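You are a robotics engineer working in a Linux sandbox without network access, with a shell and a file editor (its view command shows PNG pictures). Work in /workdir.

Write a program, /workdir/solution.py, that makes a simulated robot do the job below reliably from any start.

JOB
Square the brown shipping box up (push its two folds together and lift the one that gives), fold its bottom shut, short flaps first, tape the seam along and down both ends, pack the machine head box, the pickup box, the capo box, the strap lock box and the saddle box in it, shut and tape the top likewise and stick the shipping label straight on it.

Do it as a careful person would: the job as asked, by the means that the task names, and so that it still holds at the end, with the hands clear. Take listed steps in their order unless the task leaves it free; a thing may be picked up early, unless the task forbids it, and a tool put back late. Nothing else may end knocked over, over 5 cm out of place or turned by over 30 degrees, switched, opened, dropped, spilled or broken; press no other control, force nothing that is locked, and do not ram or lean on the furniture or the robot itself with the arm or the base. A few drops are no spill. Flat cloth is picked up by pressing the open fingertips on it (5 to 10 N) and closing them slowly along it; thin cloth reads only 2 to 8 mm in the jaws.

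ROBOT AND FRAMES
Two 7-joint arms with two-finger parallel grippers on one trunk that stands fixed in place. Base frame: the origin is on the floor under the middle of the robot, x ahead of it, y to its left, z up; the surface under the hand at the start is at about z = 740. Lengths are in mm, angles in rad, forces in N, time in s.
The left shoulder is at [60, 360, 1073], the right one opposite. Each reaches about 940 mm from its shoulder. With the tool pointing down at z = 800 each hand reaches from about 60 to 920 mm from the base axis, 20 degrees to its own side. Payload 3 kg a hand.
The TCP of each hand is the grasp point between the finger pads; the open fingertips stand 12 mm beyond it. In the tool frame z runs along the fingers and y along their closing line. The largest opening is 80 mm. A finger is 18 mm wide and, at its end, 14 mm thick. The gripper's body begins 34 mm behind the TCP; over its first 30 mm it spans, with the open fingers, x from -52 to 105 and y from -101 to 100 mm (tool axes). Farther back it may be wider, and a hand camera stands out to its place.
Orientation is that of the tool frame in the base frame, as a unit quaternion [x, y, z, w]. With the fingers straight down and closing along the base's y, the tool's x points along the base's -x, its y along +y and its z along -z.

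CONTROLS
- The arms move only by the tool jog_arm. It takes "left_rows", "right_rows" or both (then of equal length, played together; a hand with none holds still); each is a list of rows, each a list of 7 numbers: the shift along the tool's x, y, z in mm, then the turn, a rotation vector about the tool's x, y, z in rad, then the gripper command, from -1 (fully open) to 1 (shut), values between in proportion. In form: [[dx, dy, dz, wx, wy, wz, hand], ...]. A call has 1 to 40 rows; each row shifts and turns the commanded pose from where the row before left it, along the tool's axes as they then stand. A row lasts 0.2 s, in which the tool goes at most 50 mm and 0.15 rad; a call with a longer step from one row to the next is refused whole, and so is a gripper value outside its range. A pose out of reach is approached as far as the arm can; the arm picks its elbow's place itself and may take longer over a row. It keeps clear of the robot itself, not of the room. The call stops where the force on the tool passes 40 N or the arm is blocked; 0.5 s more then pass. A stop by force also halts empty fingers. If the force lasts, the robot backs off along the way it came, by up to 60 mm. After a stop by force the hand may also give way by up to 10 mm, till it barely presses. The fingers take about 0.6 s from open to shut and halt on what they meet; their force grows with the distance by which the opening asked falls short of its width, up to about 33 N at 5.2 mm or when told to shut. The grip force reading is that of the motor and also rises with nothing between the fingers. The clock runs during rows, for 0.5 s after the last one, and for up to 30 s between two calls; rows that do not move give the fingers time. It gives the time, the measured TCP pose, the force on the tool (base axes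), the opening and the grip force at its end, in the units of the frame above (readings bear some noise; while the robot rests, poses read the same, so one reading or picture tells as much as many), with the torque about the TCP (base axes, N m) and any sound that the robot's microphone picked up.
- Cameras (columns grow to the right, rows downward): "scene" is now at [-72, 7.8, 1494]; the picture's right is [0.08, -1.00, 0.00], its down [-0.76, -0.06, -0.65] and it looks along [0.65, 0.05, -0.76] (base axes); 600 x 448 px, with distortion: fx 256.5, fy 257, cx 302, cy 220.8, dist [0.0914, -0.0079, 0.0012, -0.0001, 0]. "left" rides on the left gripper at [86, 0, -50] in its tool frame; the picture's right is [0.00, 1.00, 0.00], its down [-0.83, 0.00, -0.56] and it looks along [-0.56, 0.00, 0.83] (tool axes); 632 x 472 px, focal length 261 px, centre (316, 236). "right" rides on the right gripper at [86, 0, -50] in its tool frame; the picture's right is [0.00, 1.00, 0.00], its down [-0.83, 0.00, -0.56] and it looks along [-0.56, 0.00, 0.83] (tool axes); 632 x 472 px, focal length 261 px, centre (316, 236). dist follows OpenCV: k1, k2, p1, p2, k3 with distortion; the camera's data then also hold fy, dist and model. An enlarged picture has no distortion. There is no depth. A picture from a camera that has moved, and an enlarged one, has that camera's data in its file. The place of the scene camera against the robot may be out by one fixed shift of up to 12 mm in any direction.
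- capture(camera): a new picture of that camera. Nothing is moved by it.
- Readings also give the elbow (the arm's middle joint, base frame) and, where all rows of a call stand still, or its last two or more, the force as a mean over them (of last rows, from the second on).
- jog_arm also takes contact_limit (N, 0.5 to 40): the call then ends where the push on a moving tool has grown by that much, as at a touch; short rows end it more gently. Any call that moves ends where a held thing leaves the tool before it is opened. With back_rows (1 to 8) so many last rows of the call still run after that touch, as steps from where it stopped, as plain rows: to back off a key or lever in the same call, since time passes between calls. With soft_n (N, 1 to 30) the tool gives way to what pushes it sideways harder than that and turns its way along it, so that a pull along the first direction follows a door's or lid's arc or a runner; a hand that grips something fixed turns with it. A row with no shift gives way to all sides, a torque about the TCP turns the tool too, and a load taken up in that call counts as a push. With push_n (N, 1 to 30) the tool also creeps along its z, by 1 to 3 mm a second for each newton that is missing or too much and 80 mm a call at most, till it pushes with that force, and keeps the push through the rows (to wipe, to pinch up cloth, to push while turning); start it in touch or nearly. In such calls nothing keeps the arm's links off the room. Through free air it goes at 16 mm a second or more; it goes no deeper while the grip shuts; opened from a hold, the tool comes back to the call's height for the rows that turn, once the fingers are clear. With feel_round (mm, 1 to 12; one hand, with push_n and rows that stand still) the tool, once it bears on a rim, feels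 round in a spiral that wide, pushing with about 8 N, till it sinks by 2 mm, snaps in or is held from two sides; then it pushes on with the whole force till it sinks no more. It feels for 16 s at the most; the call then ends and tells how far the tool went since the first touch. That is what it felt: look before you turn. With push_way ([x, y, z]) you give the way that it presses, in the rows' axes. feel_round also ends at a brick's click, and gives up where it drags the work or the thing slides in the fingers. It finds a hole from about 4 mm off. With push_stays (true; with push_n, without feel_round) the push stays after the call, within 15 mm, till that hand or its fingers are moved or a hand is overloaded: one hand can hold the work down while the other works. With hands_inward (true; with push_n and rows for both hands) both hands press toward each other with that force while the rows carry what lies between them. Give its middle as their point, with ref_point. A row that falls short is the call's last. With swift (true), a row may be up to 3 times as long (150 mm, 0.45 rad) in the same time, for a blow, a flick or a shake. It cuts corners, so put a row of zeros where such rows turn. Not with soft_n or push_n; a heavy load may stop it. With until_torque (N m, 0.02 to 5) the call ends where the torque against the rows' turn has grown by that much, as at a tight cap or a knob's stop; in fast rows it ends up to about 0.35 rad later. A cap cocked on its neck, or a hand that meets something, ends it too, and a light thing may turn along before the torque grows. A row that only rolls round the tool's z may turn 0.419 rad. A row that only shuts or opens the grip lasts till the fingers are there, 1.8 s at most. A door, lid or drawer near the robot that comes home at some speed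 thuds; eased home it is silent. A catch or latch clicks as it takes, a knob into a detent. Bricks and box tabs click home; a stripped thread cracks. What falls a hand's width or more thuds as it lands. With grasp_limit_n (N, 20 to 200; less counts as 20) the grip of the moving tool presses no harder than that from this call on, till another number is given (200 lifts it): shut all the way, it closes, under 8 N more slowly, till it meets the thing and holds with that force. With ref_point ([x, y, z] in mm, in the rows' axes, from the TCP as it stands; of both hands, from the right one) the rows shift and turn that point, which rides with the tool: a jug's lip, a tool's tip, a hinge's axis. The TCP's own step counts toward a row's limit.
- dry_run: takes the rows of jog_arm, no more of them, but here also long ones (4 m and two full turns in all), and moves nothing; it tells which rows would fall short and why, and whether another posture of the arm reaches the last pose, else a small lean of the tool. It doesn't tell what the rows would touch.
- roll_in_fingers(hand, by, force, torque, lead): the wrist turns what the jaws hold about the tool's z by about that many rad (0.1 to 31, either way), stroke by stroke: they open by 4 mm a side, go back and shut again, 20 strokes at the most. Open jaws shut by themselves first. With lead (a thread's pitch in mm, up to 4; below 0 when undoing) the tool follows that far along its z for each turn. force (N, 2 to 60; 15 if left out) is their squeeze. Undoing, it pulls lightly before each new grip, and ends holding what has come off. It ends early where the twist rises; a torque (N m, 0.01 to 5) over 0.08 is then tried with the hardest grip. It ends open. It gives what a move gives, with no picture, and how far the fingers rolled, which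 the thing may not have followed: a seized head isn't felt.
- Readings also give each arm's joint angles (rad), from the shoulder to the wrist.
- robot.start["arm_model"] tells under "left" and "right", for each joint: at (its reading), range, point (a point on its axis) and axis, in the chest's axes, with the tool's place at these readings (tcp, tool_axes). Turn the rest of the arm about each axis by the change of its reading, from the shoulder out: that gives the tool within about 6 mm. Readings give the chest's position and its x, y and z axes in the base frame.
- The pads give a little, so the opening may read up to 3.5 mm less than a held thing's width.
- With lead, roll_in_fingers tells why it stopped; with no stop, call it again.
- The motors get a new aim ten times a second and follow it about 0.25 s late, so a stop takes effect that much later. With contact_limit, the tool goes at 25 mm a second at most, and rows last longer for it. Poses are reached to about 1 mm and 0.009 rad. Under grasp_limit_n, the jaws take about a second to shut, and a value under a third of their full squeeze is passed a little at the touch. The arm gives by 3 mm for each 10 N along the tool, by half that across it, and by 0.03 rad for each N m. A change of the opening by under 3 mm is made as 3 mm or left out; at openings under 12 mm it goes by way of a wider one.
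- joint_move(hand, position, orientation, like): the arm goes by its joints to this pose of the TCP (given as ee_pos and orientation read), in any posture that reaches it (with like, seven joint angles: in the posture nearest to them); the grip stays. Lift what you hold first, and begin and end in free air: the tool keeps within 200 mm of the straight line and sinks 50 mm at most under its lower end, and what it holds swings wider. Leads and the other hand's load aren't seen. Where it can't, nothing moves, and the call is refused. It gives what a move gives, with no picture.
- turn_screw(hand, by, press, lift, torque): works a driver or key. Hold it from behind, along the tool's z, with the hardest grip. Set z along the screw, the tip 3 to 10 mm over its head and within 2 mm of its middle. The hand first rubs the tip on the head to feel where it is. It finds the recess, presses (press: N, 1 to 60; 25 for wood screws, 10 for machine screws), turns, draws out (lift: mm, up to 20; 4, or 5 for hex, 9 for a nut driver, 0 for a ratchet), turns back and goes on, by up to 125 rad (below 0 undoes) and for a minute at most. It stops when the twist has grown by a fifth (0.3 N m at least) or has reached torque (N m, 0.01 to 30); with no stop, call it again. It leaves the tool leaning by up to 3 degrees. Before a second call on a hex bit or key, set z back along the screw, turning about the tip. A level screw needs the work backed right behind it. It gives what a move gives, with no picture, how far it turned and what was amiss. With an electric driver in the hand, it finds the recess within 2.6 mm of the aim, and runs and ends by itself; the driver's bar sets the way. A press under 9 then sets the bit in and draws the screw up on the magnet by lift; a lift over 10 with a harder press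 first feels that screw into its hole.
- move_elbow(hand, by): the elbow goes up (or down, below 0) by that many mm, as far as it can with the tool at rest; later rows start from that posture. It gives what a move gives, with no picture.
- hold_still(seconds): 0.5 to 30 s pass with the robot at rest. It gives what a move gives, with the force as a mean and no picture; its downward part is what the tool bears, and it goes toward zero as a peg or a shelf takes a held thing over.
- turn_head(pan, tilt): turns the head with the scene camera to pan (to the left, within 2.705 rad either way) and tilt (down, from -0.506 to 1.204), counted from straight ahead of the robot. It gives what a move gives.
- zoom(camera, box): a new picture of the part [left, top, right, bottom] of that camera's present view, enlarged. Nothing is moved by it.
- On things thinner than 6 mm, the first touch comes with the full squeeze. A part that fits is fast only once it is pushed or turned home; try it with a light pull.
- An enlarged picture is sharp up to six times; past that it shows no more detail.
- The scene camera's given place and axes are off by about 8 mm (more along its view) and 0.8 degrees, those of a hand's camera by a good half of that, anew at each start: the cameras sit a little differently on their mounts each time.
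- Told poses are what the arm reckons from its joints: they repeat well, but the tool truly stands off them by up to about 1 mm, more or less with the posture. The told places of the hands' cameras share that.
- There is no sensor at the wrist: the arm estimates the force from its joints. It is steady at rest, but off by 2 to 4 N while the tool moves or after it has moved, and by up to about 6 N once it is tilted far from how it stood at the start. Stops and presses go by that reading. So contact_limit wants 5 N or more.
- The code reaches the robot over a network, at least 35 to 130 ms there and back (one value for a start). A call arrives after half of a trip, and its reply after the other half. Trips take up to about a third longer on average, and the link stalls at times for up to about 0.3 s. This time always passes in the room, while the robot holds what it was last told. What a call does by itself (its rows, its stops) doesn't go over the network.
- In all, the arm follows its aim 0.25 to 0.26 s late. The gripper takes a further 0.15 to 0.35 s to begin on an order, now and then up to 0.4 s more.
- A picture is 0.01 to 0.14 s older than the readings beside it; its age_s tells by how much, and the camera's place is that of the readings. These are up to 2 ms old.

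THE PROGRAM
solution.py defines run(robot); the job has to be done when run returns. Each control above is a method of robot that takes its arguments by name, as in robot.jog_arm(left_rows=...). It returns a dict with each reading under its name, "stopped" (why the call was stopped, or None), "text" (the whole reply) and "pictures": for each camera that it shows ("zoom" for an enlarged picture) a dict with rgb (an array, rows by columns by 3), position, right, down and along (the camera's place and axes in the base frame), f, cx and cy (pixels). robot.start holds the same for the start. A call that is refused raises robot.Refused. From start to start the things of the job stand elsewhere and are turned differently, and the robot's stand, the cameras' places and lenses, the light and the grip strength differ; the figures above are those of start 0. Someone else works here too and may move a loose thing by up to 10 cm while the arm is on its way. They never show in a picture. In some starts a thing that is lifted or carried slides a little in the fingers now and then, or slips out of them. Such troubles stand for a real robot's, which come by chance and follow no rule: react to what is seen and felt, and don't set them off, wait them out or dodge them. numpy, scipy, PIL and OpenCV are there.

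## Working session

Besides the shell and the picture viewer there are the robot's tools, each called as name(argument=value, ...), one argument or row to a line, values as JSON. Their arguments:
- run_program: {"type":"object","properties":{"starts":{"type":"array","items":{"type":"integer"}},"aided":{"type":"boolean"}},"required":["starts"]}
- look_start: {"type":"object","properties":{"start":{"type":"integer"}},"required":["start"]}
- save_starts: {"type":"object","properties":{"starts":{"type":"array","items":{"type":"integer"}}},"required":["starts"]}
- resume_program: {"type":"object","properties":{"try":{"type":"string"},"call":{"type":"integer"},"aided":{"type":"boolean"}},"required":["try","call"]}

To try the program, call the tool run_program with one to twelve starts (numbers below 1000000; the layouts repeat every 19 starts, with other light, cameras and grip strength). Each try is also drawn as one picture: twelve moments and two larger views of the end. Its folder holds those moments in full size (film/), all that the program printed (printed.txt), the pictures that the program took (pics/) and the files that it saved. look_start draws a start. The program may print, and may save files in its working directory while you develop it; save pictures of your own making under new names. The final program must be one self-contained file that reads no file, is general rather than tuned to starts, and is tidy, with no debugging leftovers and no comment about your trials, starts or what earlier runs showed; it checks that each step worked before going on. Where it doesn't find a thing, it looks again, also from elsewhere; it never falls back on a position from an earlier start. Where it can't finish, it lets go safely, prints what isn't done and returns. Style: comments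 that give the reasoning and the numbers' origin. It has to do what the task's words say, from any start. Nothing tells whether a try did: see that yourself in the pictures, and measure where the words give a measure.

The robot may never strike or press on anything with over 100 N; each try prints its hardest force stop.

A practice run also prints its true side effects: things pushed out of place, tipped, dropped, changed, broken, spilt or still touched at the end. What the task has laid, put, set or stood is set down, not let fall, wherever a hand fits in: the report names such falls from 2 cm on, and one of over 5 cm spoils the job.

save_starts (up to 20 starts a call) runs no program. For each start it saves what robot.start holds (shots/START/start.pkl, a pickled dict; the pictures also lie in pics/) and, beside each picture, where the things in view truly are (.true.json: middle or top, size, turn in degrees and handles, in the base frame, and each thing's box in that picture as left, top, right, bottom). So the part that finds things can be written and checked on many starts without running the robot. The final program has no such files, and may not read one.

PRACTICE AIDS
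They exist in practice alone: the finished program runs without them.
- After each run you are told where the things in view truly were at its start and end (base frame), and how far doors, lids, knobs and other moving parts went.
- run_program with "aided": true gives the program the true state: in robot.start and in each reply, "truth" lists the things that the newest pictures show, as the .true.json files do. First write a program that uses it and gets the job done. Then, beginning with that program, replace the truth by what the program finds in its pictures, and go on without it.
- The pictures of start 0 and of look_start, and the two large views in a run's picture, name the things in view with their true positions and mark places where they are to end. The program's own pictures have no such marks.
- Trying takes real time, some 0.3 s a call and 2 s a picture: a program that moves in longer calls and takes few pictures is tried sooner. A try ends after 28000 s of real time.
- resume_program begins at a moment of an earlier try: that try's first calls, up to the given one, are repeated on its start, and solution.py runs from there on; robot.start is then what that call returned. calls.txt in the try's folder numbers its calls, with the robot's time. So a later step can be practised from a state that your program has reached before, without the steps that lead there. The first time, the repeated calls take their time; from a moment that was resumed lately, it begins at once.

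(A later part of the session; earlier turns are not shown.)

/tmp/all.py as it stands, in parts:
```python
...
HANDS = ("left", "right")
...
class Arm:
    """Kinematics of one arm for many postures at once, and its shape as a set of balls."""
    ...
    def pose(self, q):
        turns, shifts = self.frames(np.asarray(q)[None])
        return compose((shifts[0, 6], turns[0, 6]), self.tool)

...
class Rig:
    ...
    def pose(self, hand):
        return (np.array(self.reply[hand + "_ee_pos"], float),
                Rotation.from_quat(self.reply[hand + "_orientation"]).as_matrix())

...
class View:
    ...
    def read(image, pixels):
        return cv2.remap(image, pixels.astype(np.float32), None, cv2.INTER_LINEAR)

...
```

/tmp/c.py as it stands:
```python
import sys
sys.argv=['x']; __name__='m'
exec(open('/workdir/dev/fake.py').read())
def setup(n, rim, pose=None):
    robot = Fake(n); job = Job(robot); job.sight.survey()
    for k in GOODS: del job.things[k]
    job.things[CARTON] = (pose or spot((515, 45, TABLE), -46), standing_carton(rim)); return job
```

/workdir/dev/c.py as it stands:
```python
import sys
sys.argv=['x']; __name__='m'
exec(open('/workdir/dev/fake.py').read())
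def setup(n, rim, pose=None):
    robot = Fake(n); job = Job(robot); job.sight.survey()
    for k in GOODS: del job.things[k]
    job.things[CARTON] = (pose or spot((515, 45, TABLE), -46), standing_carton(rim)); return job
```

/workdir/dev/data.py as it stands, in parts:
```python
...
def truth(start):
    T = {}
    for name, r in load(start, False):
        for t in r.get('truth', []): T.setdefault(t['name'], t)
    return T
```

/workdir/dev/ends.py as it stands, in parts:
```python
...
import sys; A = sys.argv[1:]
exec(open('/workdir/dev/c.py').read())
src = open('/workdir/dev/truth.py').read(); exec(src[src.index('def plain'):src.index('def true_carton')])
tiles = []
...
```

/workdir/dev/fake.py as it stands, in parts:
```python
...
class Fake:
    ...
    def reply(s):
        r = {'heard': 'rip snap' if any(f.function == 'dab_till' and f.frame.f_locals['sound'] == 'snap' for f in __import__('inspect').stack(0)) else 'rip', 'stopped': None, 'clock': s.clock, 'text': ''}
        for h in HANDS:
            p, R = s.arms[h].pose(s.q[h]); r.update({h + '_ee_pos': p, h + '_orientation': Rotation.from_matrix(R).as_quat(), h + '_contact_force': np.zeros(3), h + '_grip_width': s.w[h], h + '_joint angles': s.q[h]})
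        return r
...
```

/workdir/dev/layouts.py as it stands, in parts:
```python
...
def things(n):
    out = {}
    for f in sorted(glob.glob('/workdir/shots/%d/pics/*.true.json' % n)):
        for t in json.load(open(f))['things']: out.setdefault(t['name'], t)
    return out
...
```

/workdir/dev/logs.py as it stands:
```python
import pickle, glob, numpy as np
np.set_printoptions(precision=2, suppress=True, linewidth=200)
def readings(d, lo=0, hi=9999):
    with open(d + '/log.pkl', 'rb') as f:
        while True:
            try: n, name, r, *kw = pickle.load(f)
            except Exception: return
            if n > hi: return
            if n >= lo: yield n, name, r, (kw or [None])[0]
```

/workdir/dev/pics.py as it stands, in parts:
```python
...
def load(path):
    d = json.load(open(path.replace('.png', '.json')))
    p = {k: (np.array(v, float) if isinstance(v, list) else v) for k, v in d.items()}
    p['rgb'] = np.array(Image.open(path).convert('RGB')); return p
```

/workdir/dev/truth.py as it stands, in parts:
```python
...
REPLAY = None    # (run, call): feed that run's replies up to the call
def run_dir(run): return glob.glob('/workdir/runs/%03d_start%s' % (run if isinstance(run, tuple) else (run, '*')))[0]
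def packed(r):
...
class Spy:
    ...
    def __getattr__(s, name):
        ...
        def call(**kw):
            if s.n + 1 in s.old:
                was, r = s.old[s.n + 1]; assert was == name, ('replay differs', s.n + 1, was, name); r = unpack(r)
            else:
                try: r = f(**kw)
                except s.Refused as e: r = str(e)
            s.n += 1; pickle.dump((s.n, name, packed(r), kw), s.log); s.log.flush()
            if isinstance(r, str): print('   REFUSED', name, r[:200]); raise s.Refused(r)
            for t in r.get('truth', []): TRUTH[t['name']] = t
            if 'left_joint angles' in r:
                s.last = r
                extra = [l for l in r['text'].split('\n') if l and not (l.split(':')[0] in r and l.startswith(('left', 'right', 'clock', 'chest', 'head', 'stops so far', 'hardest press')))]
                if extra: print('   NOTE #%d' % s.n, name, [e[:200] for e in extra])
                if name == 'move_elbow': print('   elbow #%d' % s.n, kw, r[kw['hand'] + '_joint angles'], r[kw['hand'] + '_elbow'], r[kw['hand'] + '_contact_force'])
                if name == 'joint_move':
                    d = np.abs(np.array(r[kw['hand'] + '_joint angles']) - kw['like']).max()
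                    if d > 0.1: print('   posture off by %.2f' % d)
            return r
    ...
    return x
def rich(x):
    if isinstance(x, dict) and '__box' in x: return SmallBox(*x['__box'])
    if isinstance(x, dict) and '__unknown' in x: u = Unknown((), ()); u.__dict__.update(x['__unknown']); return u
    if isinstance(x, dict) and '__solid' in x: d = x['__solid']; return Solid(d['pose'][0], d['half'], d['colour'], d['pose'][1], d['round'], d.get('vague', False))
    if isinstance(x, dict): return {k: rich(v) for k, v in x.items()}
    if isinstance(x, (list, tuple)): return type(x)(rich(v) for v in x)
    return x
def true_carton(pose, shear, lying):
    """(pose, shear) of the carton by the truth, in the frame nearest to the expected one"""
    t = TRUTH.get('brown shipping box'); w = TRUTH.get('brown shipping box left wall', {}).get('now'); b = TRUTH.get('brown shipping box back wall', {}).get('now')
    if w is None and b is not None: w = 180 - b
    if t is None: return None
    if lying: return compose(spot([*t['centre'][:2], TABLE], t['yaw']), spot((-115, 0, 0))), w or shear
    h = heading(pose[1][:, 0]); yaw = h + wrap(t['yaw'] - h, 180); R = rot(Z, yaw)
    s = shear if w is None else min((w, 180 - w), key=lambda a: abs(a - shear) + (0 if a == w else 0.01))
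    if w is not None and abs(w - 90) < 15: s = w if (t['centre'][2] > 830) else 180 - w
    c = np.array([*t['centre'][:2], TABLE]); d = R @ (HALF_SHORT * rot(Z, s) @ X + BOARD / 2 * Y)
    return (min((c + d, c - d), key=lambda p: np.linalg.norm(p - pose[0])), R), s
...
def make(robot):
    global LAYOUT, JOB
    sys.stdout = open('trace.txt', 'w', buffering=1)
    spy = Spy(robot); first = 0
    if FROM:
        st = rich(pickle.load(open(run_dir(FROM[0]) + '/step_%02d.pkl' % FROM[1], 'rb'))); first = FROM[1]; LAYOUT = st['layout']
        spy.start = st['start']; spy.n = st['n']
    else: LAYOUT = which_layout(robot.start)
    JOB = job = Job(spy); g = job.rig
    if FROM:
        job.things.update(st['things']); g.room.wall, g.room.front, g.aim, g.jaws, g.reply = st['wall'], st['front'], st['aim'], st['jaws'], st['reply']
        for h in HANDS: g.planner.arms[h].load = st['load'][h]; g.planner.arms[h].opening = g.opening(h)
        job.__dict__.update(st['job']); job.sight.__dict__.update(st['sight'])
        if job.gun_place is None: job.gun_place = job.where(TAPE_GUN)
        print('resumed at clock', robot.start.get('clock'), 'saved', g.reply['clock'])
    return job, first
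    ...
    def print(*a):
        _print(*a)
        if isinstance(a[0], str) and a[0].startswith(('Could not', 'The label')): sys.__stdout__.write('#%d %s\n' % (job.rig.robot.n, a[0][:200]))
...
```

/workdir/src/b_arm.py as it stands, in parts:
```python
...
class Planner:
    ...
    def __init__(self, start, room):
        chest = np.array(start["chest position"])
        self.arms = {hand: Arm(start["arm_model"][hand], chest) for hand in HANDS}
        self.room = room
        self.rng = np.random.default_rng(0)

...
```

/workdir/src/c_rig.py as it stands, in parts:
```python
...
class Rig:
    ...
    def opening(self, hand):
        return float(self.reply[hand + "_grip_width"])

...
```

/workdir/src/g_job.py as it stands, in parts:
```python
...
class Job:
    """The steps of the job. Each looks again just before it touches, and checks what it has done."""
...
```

run_program(
  starts=[63,68,73,75,60,62,72,74],
  aided=true,
)

```text
start 63: the program ran to its end; ended at 1046 s after 659 calls; force stops 0; side effects: none; picture: runs/093_start63/film.png
truly, at the start (base frame, mm): brown shipping box middle [535.0, 171.0, 742.0], turned -90.0 degrees; machine head box middle [726.0, 376.0, 759.0], turned -90.0 degrees; brown shipping box inside top [490.0, 171.0, 829.0], turned -90.0 degrees; pickup box middle [411.0, 440.0, 758.0], turned -83.0 degrees; capo box middle [594.0, 447.0, 754.0], turned -87.0 degrees; strap lock box middle [798.0, 248.0, 755.0], turned -62.0 degrees; saddle box middle [821.0, 36.0, 752.0], turned -68.0 degrees; shipping label middle [680.0, -380.0, 815.0], turned -90.0 degrees; brown shipping box back bottom flap middle [441.0, -1.0, 752.0], turned to 0.0 degrees (shut 90.0, open 0.0); brown shipping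 box back wall middle [535.0, -1.0, 752.0], turned to 178.0 degrees (shut 90.0, open 0.0); brown shipping box left bottom flap middle [445.0, 200.0, 749.0], turned to 0.0 degrees (shut 90.0, open 0.0); brown shipping box left wall middle [535.0, 200.0, 749.0], turned to 2.0 degrees (shut 90.0, open 0.0); brown shipping box front bottom flap middle [441.0, 171.0, 742.0], turned to 0.0 degrees (shut 90.0, open 0.0); red tape gun middle [549.0, -216.0, 769.0], turned 2.0 degrees; brown shipping box left top flap middle [625.0, 200.0, 749.0], turned to 0.0 degrees (shut 90.0, open 0.0); brown shipping box back top flap middle [629.0, -1.0, 752.0], turned to 0.0 degrees (shut 90.0, open 0.0)
truly, at the end (base frame, mm): brown shipping box middle [452.0, -18.0, 792.0], turned 134.0 degrees; machine head box middle [441.0, 98.0, 766.0], turned 45.0 degrees; brown shipping box inside top [515.0, 43.0, 748.0], turned 134.0 degrees; pickup box middle [556.0, -32.0, 765.0], turned 44.0 degrees; capo box middle [505.0, 40.0, 757.0], turned 44.0 degrees; strap lock box middle [506.0, 38.0, 786.0], turned -136.0 degrees; saddle box middle [506.0, 38.0, 814.0], turned -136.0 degrees; shipping label middle [488.0, 31.0, 845.0], turned 44.0 degrees; brown shipping box right top flap middle [463.0, 97.0, 839.0], turned to 89.9 degrees (shut 90.0, open 0.0)
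truly, parts that move: brown shipping box back bottom flap turns from 90 (shut) to 0 (open) degrees: 0 at the start, -8.6 to 90.3 on the way, 90 at the end; brown shipping box back wall turns from 90 (shut) to 0 (open) degrees: 178 at the start, 83.6 to 178 on the way, 90.4 at the end; brown shipping box left bottom flap turns from 90 (shut) to 0 (open) degrees: 0 at the start, 0 to 90 on the way, 89.7 at the end; brown shipping box left wall turns from 90 (shut) to 0 (open) degrees: 2 at the start, 2 to 96.4 on the way, 89.6 at the end; brown shipping box front bottom flap turns from 90 (shut) to 0 (open) degrees: 0 at the start, -0.4 to 90.3 on the way, 90 at the end; brown shipping box left top flap turns from 90 (shut) to 0 (open) degrees: 0 at the start, -1.1 to 90 on the way, 89.9 at the end; brown shipping box back top flap turns from 90 (shut) to 0 (open) degrees: 0 at the start, -0.3 to 90.3 on the way, 90.2 at the end; brown shipping box front top flap turns from 90 (shut) to 0 (open) degrees: 0 at the start, -0.8 to 90.3 on the way, 90.2 at the end
survey benc 751 44 -0.2 (0.97) cart [1.5 1. ] 0.2 (1.00) leaf 874 130 -90.3 (0.98) tape [ 0.9 -3. ] 0.2 (0.87) labe [ 3.1 -2.6] 0.3 (0.90) mach [0.1 0.8] 0.0 (0.82) pick [ 2.4 23.6] -9.3 (0.27) capo [0.3 0.5] -0.5 (0.80) stra [-0.7 -0.8] 0.9 (0.89) sadd [-1.4 -1.7] 0.2 (0.84)
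#183 Could not tape its bottom: no posture of the arms serves for the move.

start 68: the program ran to its end; ended at 1048 s after 634 calls; force stops 1, the hardest at 40 N; side effects: none; picture: runs/093_start68/film.png
truly, at the start (base frame, mm): brown shipping box middle [418.0, 205.0, 742.0], turned -65.0 degrees; machine head box middle [504.0, 436.0, 759.0], turned -84.0 degrees; brown shipping box inside top [378.0, 186.0, 829.0], turned -65.0 degrees; pickup box middle [370.0, 399.0, 758.0], turned 35.0 degrees; capo box middle [705.0, 399.0, 754.0], turned 84.0 degrees; strap lock box middle [655.0, 276.0, 755.0], turned -50.0 degrees; saddle box middle [691.0, -63.0, 752.0], turned 75.0 degrees; shipping label middle [489.0, -379.0, 815.0], turned -111.0 degrees; brown shipping box back top flap middle [577.0, 90.0, 752.0], turned to 0.0 degrees (shut 90.0, open 0.0); brown shipping box back wall middle [492.0, 49.0, 752.0], turned to 178.0 degrees (shut 90.0, open 0.0); brown shipping box left wall middle [406.0, 231.0, 749.0], turned to 2.0 degrees (shut 90.0, open 0.0); brown shipping box back bottom flap middle [407.0, 9.0, 752.0], turned to 0.0 degrees (shut 90.0, open 0.0); shipping box leaflet middle [868.0, 75.0, 873.0], turned -97.0 degrees; brown shipping box left bottom flap middle [324.0, 192.0, 749.0], turned to 0.0 degrees (shut 90.0, open 0.0); brown shipping box left top flap middle [488.0, 270.0, 749.0], turned to 0.0 degrees (shut 90.0, open 0.0); red tape gun middle [516.0, -208.0, 769.0], turned 5.0 degrees
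truly, at the end (base frame, mm): brown shipping box middle [450.0, -16.0, 792.0], turned 133.0 degrees; machine head box middle [439.0, 98.0, 766.0], turned 44.0 degrees; brown shipping box inside top [514.0, 44.0, 748.0], turned 133.0 degrees; pickup box middle [587.0, -1.0, 765.0], turned 43.0 degrees; capo box middle [502.0, 37.0, 757.0], turned -137.0 degrees; strap lock box middle [504.0, 35.0, 786.0], turned -137.0 degrees; saddle box middle [505.0, 37.0, 814.0], turned -136.0 degrees; shipping label middle [497.0, 19.0, 845.0], turned 43.0 degrees; brown shipping box right top flap middle [464.0, 98.0, 839.0], turned to 89.9 degrees (shut 90.0, open 0.0)
truly, parts that move: brown shipping box back top flap turns from 90 (shut) to 0 (open) degrees: 0 at the start, 0 to 90.3 on the way, 90.2 at the end; brown shipping box back wall turns from 90 (shut) to 0 (open) degrees: 178 at the start, 82.7 to 178 on the way, 90.5 at the end; brown shipping box left wall turns from 90 (shut) to 0 (open) degrees: 2 at the start, 2 to 97.3 on the way, 89.5 at the end; brown shipping box back bottom flap turns from 90 (shut) to 0 (open) degrees: 0 at the start, -9.7 to 90.3 on the way, 90 at the end; brown shipping box left bottom flap turns from 90 (shut) to 0 (open) degrees: 0 at the start, -0.1 to 90.8 on the way, 89.7 at the end; brown shipping box left top flap turns from 90 (shut) to 0 (open) degrees: 0 at the start, -0.6 to 90 on the way, 89.9 at the end; brown shipping box front top flap turns from 90 (shut) to 0 (open) degrees: 0 at the start, -0.5 to 90.3 on the way, 90.2 at the end; brown shipping box front bottom flap turns from 90 (shut) to 0 (open) degrees: 0 at the start, -0.4 to 90.3 on the way, 90 at the end
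survey benc 651 42 -0.1 (0.96) cart [-0.1  0.3] -0.2 (1.00) leaf 774 85 -97.0 (0.97) tape [ 0.8 -0.5] 0.3 (0.89) labe [ 2.2 -0.7] 0.0 (0.94) mach [-1.9  1.6] 0.3 (0.81) pick [-1. -1.] -0.9 (0.82) capo [-1.5  0.7] 0.6 (0.85) stra [ 0.1 -2.4] 1.0 (0.89) sadd [-1.3  2.1] 0.2 (0.80)

start 73: the program ran to its end; ended at 1305 s after 744 calls; force stops 0; side effects: none; picture: runs/093_start73/film.png
truly, at the start (base frame, mm): brown shipping box middle [597.0, 217.0, 742.0], turned -63.0 degrees; machine head box middle [630.0, 425.0, 759.0], turned -127.0 degrees; brown shipping box inside top [557.0, 197.0, 829.0], turned -63.0 degrees; pickup box middle [520.0, 476.0, 758.0], turned 89.0 degrees; capo box middle [788.0, 535.0, 754.0], turned 16.0 degrees; strap lock box middle [733.0, 437.0, 755.0], turned 74.0 degrees; saddle box middle [832.0, 309.0, 752.0], turned 115.0 degrees; shipping label middle [894.0, -311.0, 815.0], turned -117.0 degrees; brown shipping box back bottom flap middle [589.0, 22.0, 752.0], turned to 0.0 degrees (shut 90.0, open 0.0); brown shipping box front bottom flap middle [512.0, 175.0, 742.0], turned to 0.0 degrees (shut 90.0, open 0.0); brown shipping box left bottom flap middle [503.0, 203.0, 749.0], turned to 0.0 degrees (shut 90.0, open 0.0); brown shipping box back wall middle [674.0, 64.0, 752.0], turned to 178.0 degrees (shut 90.0, open 0.0); brown shipping box left wall middle [583.0, 243.0, 749.0], turned to 2.0 degrees (shut 90.0, open 0.0); brown shipping box left top flap middle [664.0, 284.0, 749.0], turned to 0.0 degrees (shut 90.0, open 0.0); brown shipping box front top flap middle [681.0, 260.0, 742.0], turned to 0.0 degrees (shut 90.0, open 0.0); brown shipping box back top flap middle [758.0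, 106.0, 752.0], turned to 0.0 degrees (shut 90.0, open 0.0)
truly, at the end (base frame, mm): brown shipping box middle [506.0, -1.0, 792.0], turned 124.0 degrees; machine head box middle [527.0, 115.0, 766.0], turned 28.0 degrees; pickup box middle [609.0, -35.0, 765.0], turned -144.0 degrees; capo box middle [568.0, 44.0, 757.0], turned -148.0 degrees; strap lock box middle [571.0, 43.0, 786.0], turned -148.0 degrees; saddle box middle [570.0, 42.0, 814.0], turned -148.0 degrees; shipping label middle [894.0, -311.0, 815.0], turned -117.0 degrees
truly, parts that move: brown shipping box back bottom flap turns from 90 (shut) to 0 (open) degrees: 0 at the start, -13.6 to 90.3 on the way, 90 at the end; brown shipping box front bottom flap turns from 90 (shut) to 0 (open) degrees: 0 at the start, -0.3 to 90.3 on the way, 90 at the end; brown shipping box left bottom flap turns from 90 (shut) to 0 (open) degrees: 0 at the start, -0.2 to 90.5 on the way, 89.7 at the end; brown shipping box back wall turns from 90 (shut) to 0 (open) degrees: 178 at the start, 84.2 to 178 on the way, 91.5 at the end; brown shipping box left wall turns from 90 (shut) to 0 (open) degrees: 2 at the start, 2 to 95.8 on the way, 88.5 at the end; brown shipping box left top flap turns from 90 (shut) to 0 (open) degrees: 0 at the start, -1.3 to 90 on the way, 89.9 at the end; brown shipping box front top flap turns from 90 (shut) to 0 (open) degrees: 0 at the start, -0.5 to 90.3 on the way, 90.1 at the end; brown shipping box back top flap turns from 90 (shut) to 0 (open) degrees: 0 at the start, -0.8 to 90.3 on the way, 90.1 at the end
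survey benc 852 92 -0.4 (0.94) cart [ 1.3 -0.2] 0.7 (0.99) leaf 1006 223 -85.6 (0.94) tape [ 1.9 -2.1] -0.0 (0.87) labe [2.9 1. ] 0.9 (0.93) mach [ 1.4 -1.5] 0.7 (0.67) pick [ 0.2 -2.4] 0.3 (0.81) capo [ 2.1 -2. ] -0.3 (0.87) stra [-0.  -1.8] 0.7 (0.90) sadd [-0.3 -0.5] 1.1 (0.88)
#548 Could not tape its top: the tape has not stuck all the way.
#610 Could not tape its top: the tape has not stuck all the way.
#677 Could not tape its top: the tape has not stuck all the way.
#739 Could not tape its top: the tape has not stuck all the way.
FAILED step 15

start 75: the program ran to its end; ended at 1081 s after 641 calls; force stops 0; side effects: none; picture: runs/093_start75/film.png
truly, at the start (base frame, mm): brown shipping box middle [600.0, 176.0, 742.0], turned -78.0 degrees; machine head box middle [629.0, 375.0, 759.0], turned -90.0 degrees; brown shipping box inside top [557.0, 166.0, 829.0], turned -78.0 degrees; pickup box middle [488.0, 454.0, 758.0], turned -96.0 degrees; capo box middle [729.0, 457.0, 754.0], turned 81.0 degrees; strap lock box middle [829.0, 322.0, 755.0], turned 127.0 degrees; saddle box middle [867.0, 141.0, 752.0], turned 34.0 degrees; shipping label middle [901.0, -388.0, 815.0], turned -92.0 degrees; brown shipping box back bottom flap middle [545.0, -12.0, 752.0], turned to 0.0 degrees (shut 90.0, open 0.0); brown shipping box back wall middle [637.0, 8.0, 752.0], turned to 178.0 degrees (shut 90.0, open 0.0); brown shipping box back top flap middle [729.0, 28.0, 752.0], turned to 0.0 degrees (shut 90.0, open 0.0); red tape gun middle [672.0, -199.0, 769.0], turned 18.0 degrees; brown shipping box front bottom flap middle [508.0, 156.0, 742.0], turned to 0.0 degrees (shut 90.0, open 0.0); brown shipping box left bottom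 flap middle [506.0, 185.0, 749.0], turned to 0.0 degrees (shut 90.0, open 0.0); brown shipping box left wall middle [594.0, 204.0, 749.0], turned to 2.0 degrees (shut 90.0, open 0.0); brown shipping box front top flap middle [693.0, 196.0, 742.0], turned to 0.0 degrees (shut 90.0, open 0.0)
truly, at the end (base frame, mm): brown shipping box middle [504.0, 2.0, 792.0], turned 124.0 degrees; machine head box middle [514.0, 117.0, 766.0], turned 34.0 degrees; brown shipping box inside top [577.0, 50.0, 748.0], turned 124.0 degrees; pickup box middle [608.0, -31.0, 765.0], turned 33.0 degrees; capo box middle [564.0, 50.0, 757.0], turned -147.0 degrees; strap lock box middle [566.0, 46.0, 786.0], turned -147.0 degrees; saddle box middle [564.0, 46.0, 814.0], turned 34.0 degrees; shipping label middle [551.0, 30.0, 845.0], turned 34.0 degrees
truly, parts that move: brown shipping box back bottom flap turns from 90 (shut) to 0 (open) degrees: 0 at the start, -9.7 to 90.3 on the way, 90 at the end; brown shipping box back wall turns from 90 (shut) to 0 (open) degrees: 178 at the start, 82.6 to 178 on the way, 91.5 at the end; brown shipping box back top flap turns from 90 (shut) to 0 (open) degrees: 0 at the start, -0.4 to 90.3 on the way, 90.2 at the end; brown shipping box front bottom flap turns from 90 (shut) to 0 (open) degrees: 0 at the start, -0.4 to 90.3 on the way, 90 at the end; brown shipping box left bottom flap turns from 90 (shut) to 0 (open) degrees: 0 at the start, 0 to 90.1 on the way, 89.7 at the end; brown shipping box left wall turns from 90 (shut) to 0 (open) degrees: 2 at the start, 2 to 97.4 on the way, 88.5 at the end; brown shipping box front top flap turns from 90 (shut) to 0 (open) degrees: 0 at the start, -0.4 to 90.3 on the way, 90.2 at the end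; brown shipping box left top flap turns from 90 (shut) to 0 (open) degrees: 0 at the start, -1.3 to 90 on the way, 89.9 at the end
survey benc 852 43 -0.1 (0.96) cart [ 0.2 -0.4] -0.1 (1.00) leaf 986 124 -84.6 (0.98) tape [-0.2 -2.3] -0.4 (0.90) labe [ 1.  -1.6] 0.6 (0.87) mach [-0.7  1.2] 0.4 (0.80) pick [-0.6  0.3] 0.5 (0.62) capo [-0.4  0. ] -0.2 (0.84) stra [0.2 0.7] -0.3 (0.91) sadd [-0.1  0.9] 0.5 (0.74)
#317 Could not pack the machine head box: the machine head box is not in the fingers.

start 60: the program ran to its end; ended at 411 s after 253 calls; force stops 1, the hardest at 40 N; side effects: none; picture: runs/093_start60/film.png
truly, at the start (base frame, mm): brown shipping box middle [535.0, 171.0, 742.0], turned -90.0 degrees; machine head box middle [510.0, 380.0, 759.0], turned -86.0 degrees; brown shipping box inside top [490.0, 171.0, 829.0], turned -90.0 degrees; pickup box middle [407.0, 358.0, 758.0], turned 89.0 degrees; capo box middle [626.0, 448.0, 754.0], turned -21.0 degrees; strap lock box middle [722.0, 413.0, 755.0], turned -74.0 degrees; saddle box middle [731.0, 27.0, 752.0], turned -78.0 degrees; shipping label middle [680.0, -380.0, 815.0], turned -90.0 degrees; brown shipping box left bottom flap middle [445.0, 200.0, 749.0], turned to 0.0 degrees (shut 90.0, open 0.0); brown shipping box left wall middle [535.0, 200.0, 749.0], turned to 2.0 degrees (shut 90.0, open 0.0); brown shipping box back bottom flap middle [441.0, -1.0, 752.0], turned to 0.0 degrees (shut 90.0, open 0.0); brown shipping box front bottom flap middle [441.0, 171.0, 742.0], turned to 0.0 degrees (shut 90.0, open 0.0); brown shipping box back wall middle [535.0, -1.0, 752.0], turned to 178.0 degrees (shut 90.0, open 0.0); brown shipping box left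 top flap middle [625.0, 200.0, 749.0], turned to 0.0 degrees (shut 90.0, open 0.0); red tape gun middle [549.0, -216.0, 769.0], turned 2.0 degrees; brown shipping box front top flap middle [629.0, 171.0, 742.0], turned to 0.0 degrees (shut 90.0, open 0.0)
truly, at the end (base frame, mm): brown shipping box middle [458.0, -21.0, 877.0], turned -43.0 degrees; machine head box middle [510.0, 380.0, 759.0], turned -86.0 degrees; pickup box middle [407.0, 358.0, 758.0], turned 89.0 degrees; capo box middle [626.0, 448.0, 754.0], turned -21.0 degrees; strap lock box middle [722.0, 413.0, 755.0], turned -74.0 degrees; saddle box middle [731.0, 27.0, 752.0], turned -78.0 degrees; shipping label middle [680.0, -380.0, 815.0], turned -90.0 degrees; brown shipping box left bottom flap middle [464.0, 93.0, 927.0], turned to 86.8 degrees (shut 90.0, open 0.0); brown shipping box left wall middle [432.0, 123.0, 877.0], turned to 89.7 degrees (shut 90.0, open 0.0); brown shipping box back bottom flap middle [558.0, 87.0, 961.0], turned to 41.3 degrees (shut 90.0, open 0.0); brown shipping box front bottom flap middle [477.0, 0.0, 961.0], turned to 41.4 degrees (shut 90.0, open 0.0)
truly, parts that move: brown shipping box left bottom flap turns from 90 (shut) to 0 (open) degrees: 0 at the start, -0.6 to 90.9 on the way, 86.8 at the end; brown shipping box left wall turns from 90 (shut) to 0 (open) degrees: 2 at the start, 2 to 97.1 on the way, 89.7 at the end; brown shipping box back bottom flap turns from 90 (shut) to 0 (open) degrees: 0 at the start, -9.6 to 87.7 on the way, 41.3 at the end; brown shipping box front bottom flap turns from 90 (shut) to 0 (open) degrees: 0 at the start, -0.3 to 87.9 on the way, 41.4 at the end; brown shipping box back wall turns from 90 (shut) to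 0 (open) degrees: 178 at the start, 82.9 to 178 on the way, 90.2 at the end; brown shipping box left top flap turns from 90 (shut) to 0 (open) degrees: 0 at the start, -1.2 to 0 on the way, -1.2 at the end; brown shipping box front top flap turns from 90 (shut) to 0 (open) degrees: 0 at the start, 0 to 1.7 on the way, 0.9 at the end; brown shipping box back top flap turns from 90 (shut) to 0 (open) degrees: 0 at the start, -0.3 to 0.9 on the way, 0.9 at the end
survey benc 752 42 -0.3 (0.95) cart [-0.3 -0. ] 0.2 (1.00) leaf 875 128 -90.3 (0.97) tape [ 0.2 -1.1] 0.2 (0.90) labe [ 2.4 -0.7] 0.4 (0.90) mach [-1.3 -0.8] 0.3 (0.88) pick [-0.6 -1.2] 0.2 (0.71) capo [-1.7  1.3] 0.1 (0.92) stra [2.3 0.2] -1.0 (0.87) sadd [-0.4  1.4] 0.7 (0.78)
#176 Could not tape its bottom: no posture of the arms serves for the move.
#182 Could not tape its bottom: stopped in row 5 (right hand): the force on the tool passed its limit at 40 N (the readings are from after the stop); the commanded pose is now the measured one.
#212 Could not tape its bottom: no posture of the arms serves for the move.
#242 Could not tape its bottom: no posture of the arms serves for the move.
FAILED step 6

start 62: the program ran to its end; ended at 1177 s after 734 calls; force stops 1, the hardest at 40 N; side effects: post label is still touched; picture: runs/093_start62/film.png
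truly, at the start (base frame, mm): machine head box middle [466.0, 447.0, 759.0], turned 77.0 degrees; brown shipping box inside top [503.0, 169.0, 829.0], turned -111.0 degrees; pickup box middle [367.0, 376.0, 758.0], turned -101.0 degrees; capo box middle [723.0, 410.0, 754.0], turned -135.0 degrees; strap lock box middle [612.0, 436.0, 755.0], turned -180.0 degrees; saddle box middle [782.0, 246.0, 752.0], turned 165.0 degrees; shipping label middle [750.0, -374.0, 815.0], turned -52.0 degrees; brown shipping box back wall middle [484.0, -7.0, 752.0], turned to 178.0 degrees (shut 90.0, open 0.0); brown shipping box back top flap middle [572.0, -40.0, 752.0], turned to 0.0 degrees (shut 90.0, open 0.0); brown shipping box back bottom flap middle [396.0, 26.0, 752.0], turned to 0.0 degrees (shut 90.0, open 0.0); red tape gun middle [602.0, -175.0, 769.0], turned -2.0 degrees; brown shipping box left bottom flap middle [470.0, 213.0, 749.0], turned to 0.0 degrees (shut 90.0, open 0.0); brown shipping box front top flap middle [633.0, 120.0, 742.0], turned to 0.0 degrees (shut 90.0, open 0.0); brown shipping box left wall middle [555.0, 181.0, 749.0], turned to 2.0 degrees (shut 90.0, open 0.0); brown shipping box front bottom flap middle [456.0, 187.0, 742.0], turned to 0.0 degrees (shut 90.0, open 0.0); brown shipping box left top flap middle [640.0, 149.0, 749.0], turned to 0.0 degrees (shut 90.0, open 0.0)
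truly, at the end (base frame, mm): brown shipping box middle [454.0, -16.0, 792.0], turned 134.0 degrees; machine head box middle [467.0, 118.0, 766.0], turned 47.0 degrees; brown shipping box inside top [517.0, 45.0, 748.0], turned 134.0 degrees; pickup box middle [594.0, 0.0, 765.0], turned -135.0 degrees; capo box middle [523.0, 56.0, 757.0], turned -136.0 degrees; strap lock box middle [509.0, 37.0, 786.0], turned 45.0 degrees; saddle box middle [509.0, 37.0, 814.0], turned -136.0 degrees; shipping label middle [277.0, -492.0, 1113.0], turned -86.0 degrees; brown shipping box right top flap middle [466.0, 97.0, 839.0], turned to 90.0 degrees (shut 90.0, open 0.0)
truly, parts that move: brown shipping box back wall turns from 90 (shut) to 0 (open) degrees: 178 at the start, 82.4 to 178 on the way, 90.2 at the end; brown shipping box back top flap turns from 90 (shut) to 0 (open) degrees: 0 at the start, 0 to 90.3 on the way, 90.3 at the end; brown shipping box back bottom flap turns from 90 (shut) to 0 (open) degrees: 0 at the start, -9.7 to 90.3 on the way, 90 at the end; brown shipping box left bottom flap turns from 90 (shut) to 0 (open) degrees: 0 at the start, 0 to 90.6 on the way, 89.7 at the end; brown shipping box front top flap turns from 90 (shut) to 0 (open) degrees: 0 at the start, -0.6 to 90.3 on the way, 90.2 at the end; brown shipping box left wall turns from 90 (shut) to 0 (open) degrees: 2 at the start, 2 to 97.6 on the way, 89.8 at the end; brown shipping box front bottom flap turns from 90 (shut) to 0 (open) degrees: 0 at the start, -0.1 to 90.3 on the way, 90 at the end; brown shipping box left top flap turns from 90 (shut) to 0 (open) degrees: 0 at the start, -1.5 to 90 on the way, 90 at the end
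survey benc 702 43 -0.1 (0.94) cart [0.8 0.3] -0.2 (0.99) leaf 884 215 -88.5 (0.99) tape [ 0.3 -1.7] -0.5 (0.81) labe [-0.7 -2.4] -0.3 (0.88) mach [-0.2 -0.2] 0.1 (0.74) pick [-0.3  0. ] -0.1 (0.77) capo [-0.5  0.4] -0.0 (0.74) stra [-0.7 -0.4] -0.8 (0.95) sadd [0.6 0.5] 0.0 (0.83)
#437 Could not pack the strap lock box: stopped (left hand): the held thing left the tool; the commanded pose is now the measured one.
#635 Could not lay the label on it: stopped in row 5 (right hand): the force on the tool passed its limit at 40 N (the readings are from after the stop); the commanded pose is now the measured one.
#668 Could not lay the label on it: the label is not to be seen.
#699 Could not lay the label on it: the label is not to be seen.
#730 Could not lay the label on it: the label is not to be seen.
FAILED step 16

start 72: the program ran to its end; ended at 972 s after 611 calls; force stops 0; side effects: none; picture: runs/093_start72/film.png
truly, at the start (base frame, mm): brown shipping box middle [466.0, 166.0, 742.0], turned -93.0 degrees; machine head box middle [476.0, 439.0, 759.0], turned -77.0 degrees; brown shipping box inside top [421.0, 168.0, 829.0], turned -93.0 degrees; pickup box middle [371.0, 366.0, 758.0], turned -82.0 degrees; capo box middle [642.0, 395.0, 754.0], turned 56.0 degrees; strap lock box middle [677.0, 274.0, 755.0], turned -104.0 degrees; saddle box middle [728.0, 151.0, 752.0], turned -87.0 degrees; shipping label middle [764.0, -322.0, 815.0], turned -73.0 degrees; brown shipping box back top flap middle [552.0, -10.0, 752.0], turned to 0.0 degrees (shut 90.0, open 0.0); brown shipping box back wall middle [458.0, -6.0, 752.0], turned to 178.0 degrees (shut 90.0, open 0.0); red tape gun middle [531.0, -197.0, 769.0], turned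 11.0 degrees; brown shipping box front top flap middle [560.0, 161.0, 742.0], turned to 0.0 degrees (shut 90.0, open 0.0); brown shipping box left top flap middle [558.0, 191.0, 749.0], turned to 0.0 degrees (shut 90.0, open 0.0); brown shipping box left wall middle [467.0, 195.0, 749.0], turned to 2.0 degrees (shut 90.0, open 0.0); brown shipping box left bottom flap middle [377.0, 199.0, 749.0], turned to 0.0 degrees (shut 90.0, open 0.0); brown shipping box back bottom flap middle [363.0, -1.0, 752.0], turned to 0.0 degrees (shut 90.0, open 0.0)
truly, at the end (base frame, mm): brown shipping box middle [452.0, -17.0, 792.0], turned 134.0 degrees; machine head box middle [438.0, 95.0, 766.0], turned 44.0 degrees; brown shipping box inside top [516.0, 44.0, 748.0], turned 134.0 degrees; pickup box middle [590.0, 1.0, 765.0], turned -137.0 degrees; capo box middle [504.0, 37.0, 757.0], turned -136.0 degrees; strap lock box middle [505.0, 35.0, 786.0], turned 44.0 degrees; saddle box middle [506.0, 36.0, 814.0], turned 44.0 degrees; shipping label middle [504.0, 17.0, 845.0], turned 44.0 degrees; brown shipping box right top flap middle [465.0, 98.0, 839.0], turned to 89.9 degrees (shut 90.0, open 0.0)
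truly, parts that move: brown shipping box back top flap turns from 90 (shut) to 0 (open) degrees: 0 at the start, -0.2 to 90.3 on the way, 90.2 at the end; brown shipping box back wall turns from 90 (shut) to 0 (open) degrees: 178 at the start, 82.5 to 178 on the way, 90.7 at the end; brown shipping box front top flap turns from 90 (shut) to 0 (open) degrees: 0 at the start, -0.5 to 90.3 on the way, 90.2 at the end; brown shipping box left top flap turns from 90 (shut) to 0 (open) degrees: 0 at the start, -1.1 to 90 on the way, 89.9 at the end; brown shipping box left wall turns from 90 (shut) to 0 (open) degrees: 2 at the start, 2 to 97.5 on the way, 89.3 at the end; brown shipping box left bottom flap turns from 90 (shut) to 0 (open) degrees: 0 at the start, 0 to 90.6 on the way, 89.7 at the end; brown shipping box back bottom flap turns from 90 (shut) to 0 (open) degrees: 0 at the start, -8.1 to 90.3 on the way, 90 at the end; brown shipping box front bottom flap turns from 90 (shut) to 0 (open) degrees: 0 at the start, -0.4 to 90.3 on the way, 90 at the end
survey benc 702 43 0.1 (0.90) cart [-0.5 -0.7] -0.3 (1.00) leaf 847 142 -88.7 (0.98) tape [-1.6 -1.2] -0.4 (0.92) labe [-1.  -1.1] 0.1 (0.96) mach [-1.8  1.6] -0.3 (0.83) pick [-1.1  0.3] -0.7 (0.75) capo [-0.6 -0.4] -0.3 (0.73) stra [-0.2  0.9] 0.2 (0.76) sadd [0.1 0.2] 0.4 (0.81)

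start 74: the program ran to its end; ended at 548 s after 318 calls; force stops 0; side effects: none; picture: runs/093_start74/film.png
truly, at the start (base frame, mm): brown shipping box middle [435.0, 171.0, 742.0], turned -90.0 degrees; machine head box middle [517.0, 427.0, 759.0], turned 6.0 degrees; brown shipping box inside top [390.0, 171.0, 829.0], turned -90.0 degrees; pickup box middle [394.0, 384.0, 758.0], turned 89.0 degrees; capo box middle [661.0, 376.0, 754.0], turned -173.0 degrees; strap lock box middle [610.0, 221.0, 755.0], turned 105.0 degrees; saddle box middle [696.0, 219.0, 752.0], turned -55.0 degrees; shipping label middle [580.0, -380.0, 815.0], turned -90.0 degrees; brown shipping box back wall middle [435.0, -1.0, 752.0], turned to 178.0 degrees (shut 90.0, open 0.0); brown shipping box back bottom flap middle [341.0, -1.0, 752.0], turned to 0.0 degrees (shut 90.0, open 0.0); brown shipping box back top flap middle [529.0, -1.0, 752.0], turned to 0.0 degrees (shut 90.0, open 0.0); red tape gun middle [449.0, -216.0, 769.0], turned 2.0 degrees; brown shipping box front bottom flap middle [341.0, 171.0, 742.0], turned to 0.0 degrees (shut 90.0, open 0.0); brown shipping box left wall middle [435.0, 200.0, 749.0], turned to 2.0 degrees (shut 90.0, open 0.0); brown shipping box left bottom flap middle [345.0, 200.0, 749.0], turned to 0.0 degrees (shut 90.0, open 0.0); brown shipping box front top flap middle [529.0, 171.0, 742.0], turned to 0.0 degrees (shut 90.0, open 0.0)
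truly, at the end (base frame, mm): brown shipping box middle [461.0, -25.0, 877.0], turned -41.0 degrees; machine head box middle [517.0, 427.0, 759.0], turned 6.0 degrees; brown shipping box inside top [519.0, 41.0, 922.0], turned -41.0 degrees; pickup box middle [394.0, 384.0, 758.0], turned 89.0 degrees; capo box middle [661.0, 376.0, 754.0], turned -173.0 degrees; strap lock box middle [544.0, 340.0, 755.0], turned -103.0 degrees; saddle box middle [696.0, 219.0, 752.0], turned -55.0 degrees; shipping label middle [580.0, -380.0, 815.0], turned -90.0 degrees; brown shipping box left bottom flap middle [464.0, 89.0, 926.0], turned to 87.2 degrees (shut 90.0, open 0.0); brown shipping box left wall middle [432.0, 118.0, 877.0], turned to 89.4 degrees (shut 90.0, open 0.0); brown shipping box back bottom flap middle [559.0, 84.0, 961.0], turned to 41.4 degrees (shut 90.0, open 0.0); brown shipping box front bottom flap middle [480.0, -3.0, 961.0], turned to 41.3 degrees (shut 90.0, open 0.0)
truly, parts that move: brown shipping box back wall turns from 90 (shut) to 0 (open) degrees: 178 at the start, 81.6 to 178 on the way, 90.6 at the end; brown shipping box back bottom flap turns from 90 (shut) to 0 (open) degrees: 0 at the start, -9.6 to 86.9 on the way, 41.4 at the end; brown shipping box back top flap turns from 90 (shut) to 0 (open) degrees: 0 at the start, -0.3 to 1.5 on the way, 1.5 at the end; brown shipping box front bottom flap turns from 90 (shut) to 0 (open) degrees: 0 at the start, -0.1 to 86.8 on the way, 41.3 at the end; brown shipping box left wall turns from 90 (shut) to 0 (open) degrees: 2 at the start, 2 to 98.4 on the way, 89.4 at the end; brown shipping box left bottom flap turns from 90 (shut) to 0 (open) degrees: 0 at the start, -0.2 to 90 on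 the way, 87.2 at the end; brown shipping box front top flap turns from 90 (shut) to 0 (open) degrees: 0 at the start, -0.1 to 1.4 on the way, 1 at the end; brown shipping box left top flap turns from 90 (shut) to 0 (open) degrees: 0 at the start, -1.2 to 0 on the way, -1.1 at the end
survey benc 652 44 0.0 (0.98) cart [1.  0.1] 0.0 (1.00) leaf 775 131 -90.1 (0.97) tape [ 0.1 -2.5] -0.1 (0.90) labe [ 0.5 -2.7] 0.1 (0.92) mach [-1.1 -0.4] -0.8 (0.80) pick [-0.   0.6] 0.0 (0.84) capo [-0.5  0.4] -0.7 (0.87) stra [0.8 0.4] -0.1 (0.83) sadd [1.2 0.8] -0.1 (0.79)
#211 Could not tape its bottom: no posture of the arms serves for the move.
#220 Could not tape its bottom: no posture of the arms serves for the move.
#261 Could not tape its bottom: no posture of the arms serves for the move.
#301 Could not tape its bottom: no posture of the arms serves for the move.
FAILED step 6
```

```bash
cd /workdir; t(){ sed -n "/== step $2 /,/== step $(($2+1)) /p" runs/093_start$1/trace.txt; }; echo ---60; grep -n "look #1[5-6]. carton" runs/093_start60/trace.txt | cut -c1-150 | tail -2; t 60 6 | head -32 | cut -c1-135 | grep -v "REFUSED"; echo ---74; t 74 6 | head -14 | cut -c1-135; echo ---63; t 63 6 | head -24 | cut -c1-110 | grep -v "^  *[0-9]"
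```

```text
---60
71:   look #151 carton slr share 0.81 of 3142 moved [5.1 0.8] -0.1 [41.  41.7] ERR [-0.7 -0.8] -0.2 BOX [458.0, -21.0, 877.0] y-43.0 t90 bbf:41.3 fbf:
== step 6 at call 151, clock 233, real 751: tape its bottom
   plan () 1.2
   249 #166 key = self.ready({key: within(befo r F[-0.8  0.9 -0.8] d[0.4 0.1 0. ] T-0.15 w50.4
   look #169 tape gun slr share 0.93 of 2028 moved [-0.  -0.1] -0.1  ERR [ 0.7 -1.1] 0.2  2s
   251 #170 move(chain([over, near]))          r F[-1.6  0.7  0.9] d[0.1 0.  0. ] T-0.02 w50.4
   253 #171 move(down, contact_limit=12)       r F[-3.6  0.7  5.3] d[-0.7  0.6  0.9] T0.04 w50.4
   255 #172 if not take({"right": HANDLE_WIDTH r F[-1.7  0.6  4.6] d[-0.4  0.3  0.8] T0.01 w22.1
   257 #173 move(lift, step=20)                r F[-1.8  2.7 -3.5] d[0. 0. 0.] T-0.06 w22.1
   plan (0, 40) 0.4
   plan None -9.0
Could not tape its bottom: no posture of the arms serves for the move.
   plan 0 1.2
   280 #181 move(near, step=25)                r F[ 0.   2.9 -4.4] d[-0.6  0.   0.4] T-0.06 w22.1
   NOTE #182 jog_arm ['stopped in row 5 (right hand): the force on the tool passed its limit at 40 N (the readings are from after the s
   282 #182 move(down, step=8)                 r F[-1.9 -0.5 -4.1] d[0. 0. 0.] T0.04 w22.1
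Could not tape its bottom: stopped in row 5 (right hand): the force on the tool passed its limit at 40 N (the readings are from after t
   285 #184 self.move({hand: [shifted(self.aim r F[-1.   0.4 -4.7] d[-0.2 -0.2  0.1] T0.02 w22.1
   286 #185 self.move({hand: [shifted(self.aim r F[-0.9  0.5 -3.7] d[-0.2 -0.4 -0.6] T0.11 w22.1
   plan 0 1.2
   290 #187 move(near, step=25)                r F[-0.5  1.5 -4.2] d[ 0.  -0.8  0.3] T0.09 w22.1
   292 #188 move(down, step=8)                 r F[-2.1  0.8 -2.1] d[ 0.  -0.4  0.8] T-0.04 w22.1
   294 #189 grip({"right": 50})                r F[-0.6  0.5  3.3] d[ 0.4 -0.1  1.9] T-0.05 w50.0
   296 #190 move(away, step=25)                r F[-2.3  1.5  0.9] d[ 0.2  0.  -0.5] T-0.08 w50.0
   plan () 1.3
   look #205 tape gun slr share 0.94 of 2027 moved [-0.2  0. ] -0.1  ERR [-0.1 -0.8] 0.6  2s
   317 #206 move(chain([over, near]))          r F[-0.5  2.6  0.3] d[ 0.1  0.4 -0.1] T-0.12 w50.0
   319 #207 move(down, contact_limit=12)       r F[-2.5  1.2  4.1] d[-0.7  0.4  1.6] T-0.01 w50.0
   321 #208 if not take({"right": HANDLE_WIDTH r F[-2.4 -1.2  4.1] d[-0.5  0.5  1.1] T0.10 w22.1
   323 #209 move(lift, step=20)                r F[-1.9  2.5 -4.7] d[0.1 0.2 0.5] T-0.16 w22.1
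   plan (0, 40) 0.4
   plan None -9.0
Could not tape its bottom: no posture of the arms serves for the move.
---74
== step 6 at call 178, clock 319, real 1039: tape its bottom
   plan () 0.2
   340 #193 key = self.ready({key: within(befo r F[-0.5 -1.   1.6] d[ 0.1 -0.2  0.3] T0.10 w50.4
   look #196 tape gun slr share 0.87 of 1870 moved [-0.5 -1.5] -0.1  ERR [ 0.1 -1.6] 0.0  3s
   342 #197 move(chain([over, near]))          r F[-0.3 -1.  -0.4] d[-0.1  0.5  0.3] T0.01 w50.4
   344 #198 move(down, contact_limit=12)       r F[-2.9 -0.8  5.3] d[-1.1  0.1  1.2] T0.11 w50.4
   346 #199 if not take({"right": HANDLE_WIDTH r F[-2.8 -0.7  2.8] d[-0.9  0.2  0.9] T0.05 w22.0
   348 #200 move(lift, step=20)                r F[-2.8 -0.4 -3.4] d[-0.2 -0.2  0.1] T-0.06 w22.0
   plan (0, 40) 0.4
   REFUSED joint_move it found no way there; nothing moved
   REFUSED joint_move it found no way there; nothing moved
   posture off by 0.18
   REFUSED joint_move it found no way there; nothing moved
   plan None -9.0
---63
== step 6 at call 149, clock 242, real 670: tape its bottom
   plan () 1.2
   look #166 tape gun slr share 0.94 of 2089 moved [ 0.3 -2.2] -0.2  ERR [ 1.2 -1.3] 0.4  4s
   plan (-40, 40) -0.2
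   REFUSED joint_move it found no way there; nothing moved
   REFUSED joint_move it found no way there; nothing moved
   look #180 carton sl share 0.83 of 1685 moved [-0.8  1. ] -0.3  ERR [ 2.2 -2. ] 0.5 BOX [451.0, -13.0, 877.0
   held #183 tape gun shift [ 1. -0. -2.] turn [-0.   0.3 -0. ] ERR [-1.7 -1.3  1.4]
   plan None -9.0
Could not tape its bottom: no posture of the arms serves for the move.
   plan 0 1.2
   posture off by 0.10
   REFUSED joint_move it found no way there; nothing moved
   REFUSED joint_move it found no way there; nothing moved
   plan () 1.3
```

```bash
cd /workdir; cat > dev/re.py <<'E'
"""a Job on the kinematic fake in the state of a run: job = revive('093_start60', step, call)"""
exec(open('/workdir/dev/c.py').read()); exec(open('/workdir/dev/logs.py').read())
_src = open('/workdir/dev/truth.py').read(); exec(_src[_src.index('def rich'):_src.index('def true_carton')])
def revive(run, step, call=None):
    d = '/workdir/runs/' + run; st = rich(pickle.load(open(d + '/step_%02d.pkl' % step, 'rb'))); robot = Fake(st['layout']); robot.start = dict(st['start'])
    robot.arms = {h: Arm(robot.start['arm_model'][h], np.array(robot.start['chest position'])) for h in HANDS}
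    job = Job(robot); g = job.rig; job.things.update(st['things']); g.room.wall, g.room.front, g.jaws = st['wall'], st['front'], st['jaws']; job.__dict__.update(st['job'])
    r = [x[2] for x in readings(d, 0, call or st['n']) if not isinstance(x[2], str) and 'left_joint angles' in x[2]][-1]
    for h in HANDS: robot.q[h] = np.array(r[h + '_joint angles']); robot.w[h] = g.jaws[h] = r[h + '_grip_width']; robot.aim[h] = g.aim[h] = robot.arms[h].pose(robot.q[h])
    g.reply = robot.reply(); return job
E
cat > /tmp/t.py <<'E'
import sys; sys.path.insert(0,'dev')
from logs import *
for d,a,b in (('60',173,179),('74',200,211)):
  print(d)
  for n,name,r,kw in readings('runs/093_start'+d,a,b):
    print(n,name,kw.get('hand',''),np.array(kw.get('like',[])), r[:20] if isinstance(r,str) else ('L',np.array(r['left_joint angles']),'R',np.array(r['right_joint angles'])) if name!='joint_move' else np.array(r[kw['hand']+'_joint angles']))
E
mv dev/re.py dev/revive.py; python3 /tmp/t.py | sed 's/array//g'
```

```text
60
173 jog_arm  [] ('L', ([ 0.09, -1.1 ,  0.01,  2.65,  0.01,  1.55,  0.09]), 'R', ([-1.39,  0.69,  1.54,  2.61, -1.66,  0.66, -1.72]))
174 joint_move right [-1.    1.5   1.44  1.95 -1.2   0.24  0.15] [-1.    1.47  1.43  1.96 -1.13  0.21  0.1 ]
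175 joint_move left [-0.3  -0.97  0.62  2.6   0.7   1.19 -0.5 ] [-0.26 -0.94  0.59  2.6   0.66  1.17 -0.47]
176 joint_move left [-0.69 -0.84  1.23  2.54  1.39  0.84 -1.1 ] [-0.66 -0.78  1.22  2.54  1.35  0.78 -1.09]
177 hold_still  [] ('L', ([-0.66, -0.78,  1.22,  2.54,  1.35,  0.78, -1.09]), 'R', ([-1.  ,  1.47,  1.43,  1.96, -1.13,  0.21,  0.1 ]))
178 joint_move left [-0.28 -0.94  0.61  2.6   0.67  1.17 -0.49] [-0.25 -0.92  0.59  2.6   0.65  1.15 -0.47]
179 joint_move left [ 0.1  -1.1   0.    2.65  0.    1.55  0.1 ] [ 0.1  -1.1   0.    2.65  0.    1.55  0.1 ]
74
200 jog_arm  [] ('L', ([ 0.1 , -1.1 ,  0.  ,  2.65,  0.  ,  1.55,  0.09]), 'R', ([-0.64, -0.29,  0.77,  2.78, -2.23, -0.18, -0.76]))
201 joint_move right [-0.91  0.3   1.    2.07 -1.35 -0.31 -0.24] it found no way ther
202 joint_move right [-0.78  0.01  0.89  2.42 -1.79 -0.25 -0.5 ] it found no way ther
203 joint_move right [-0.71 -0.14  0.83  2.6  -2.01 -0.21 -0.63] [-0.65 -0.13  0.77  2.6  -2.02 -0.2  -0.62]
204 joint_move right [-0.78  0.01  0.89  2.42 -1.79 -0.25 -0.5 ] [-0.76  0.02  0.89  2.38 -1.97 -0.24 -0.32]
205 joint_move right [-0.91  0.3   1.    2.07 -1.35 -0.31 -0.24] it found no way ther
206 joint_move right [-0.84  0.16  0.94  2.22 -1.66 -0.28 -0.28] [-0.79  0.15  0.9   2.23 -1.62 -0.29 -0.31]
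207 joint_move right [-0.91  0.3   1.    2.07 -1.35 -0.31 -0.24] [-0.87  0.28  0.96  2.07 -1.33 -0.33 -0.25]
208 joint_move right [-0.95  0.91  1.23  2.   -1.26 -0.02 -0.07] [-0.93  0.87  1.21  2.01 -1.19 -0.05 -0.11]
209 joint_move right [-0.99  1.53  1.46  1.93 -1.17  0.27  0.09] [-0.99  1.49  1.44  1.94 -1.1   0.24  0.06]
210 joint_move left [-0.3  -0.98  0.62  2.6   0.7   1.19 -0.49] [-0.26 -0.95  0.59  2.6   0.66  1.17 -0.46]
211 joint_move left [-0.69 -0.86  1.24  2.54  1.39  0.84 -1.07] [-0.66 -0.79  1.23  2.54  1.36  0.78 -1.06]
```

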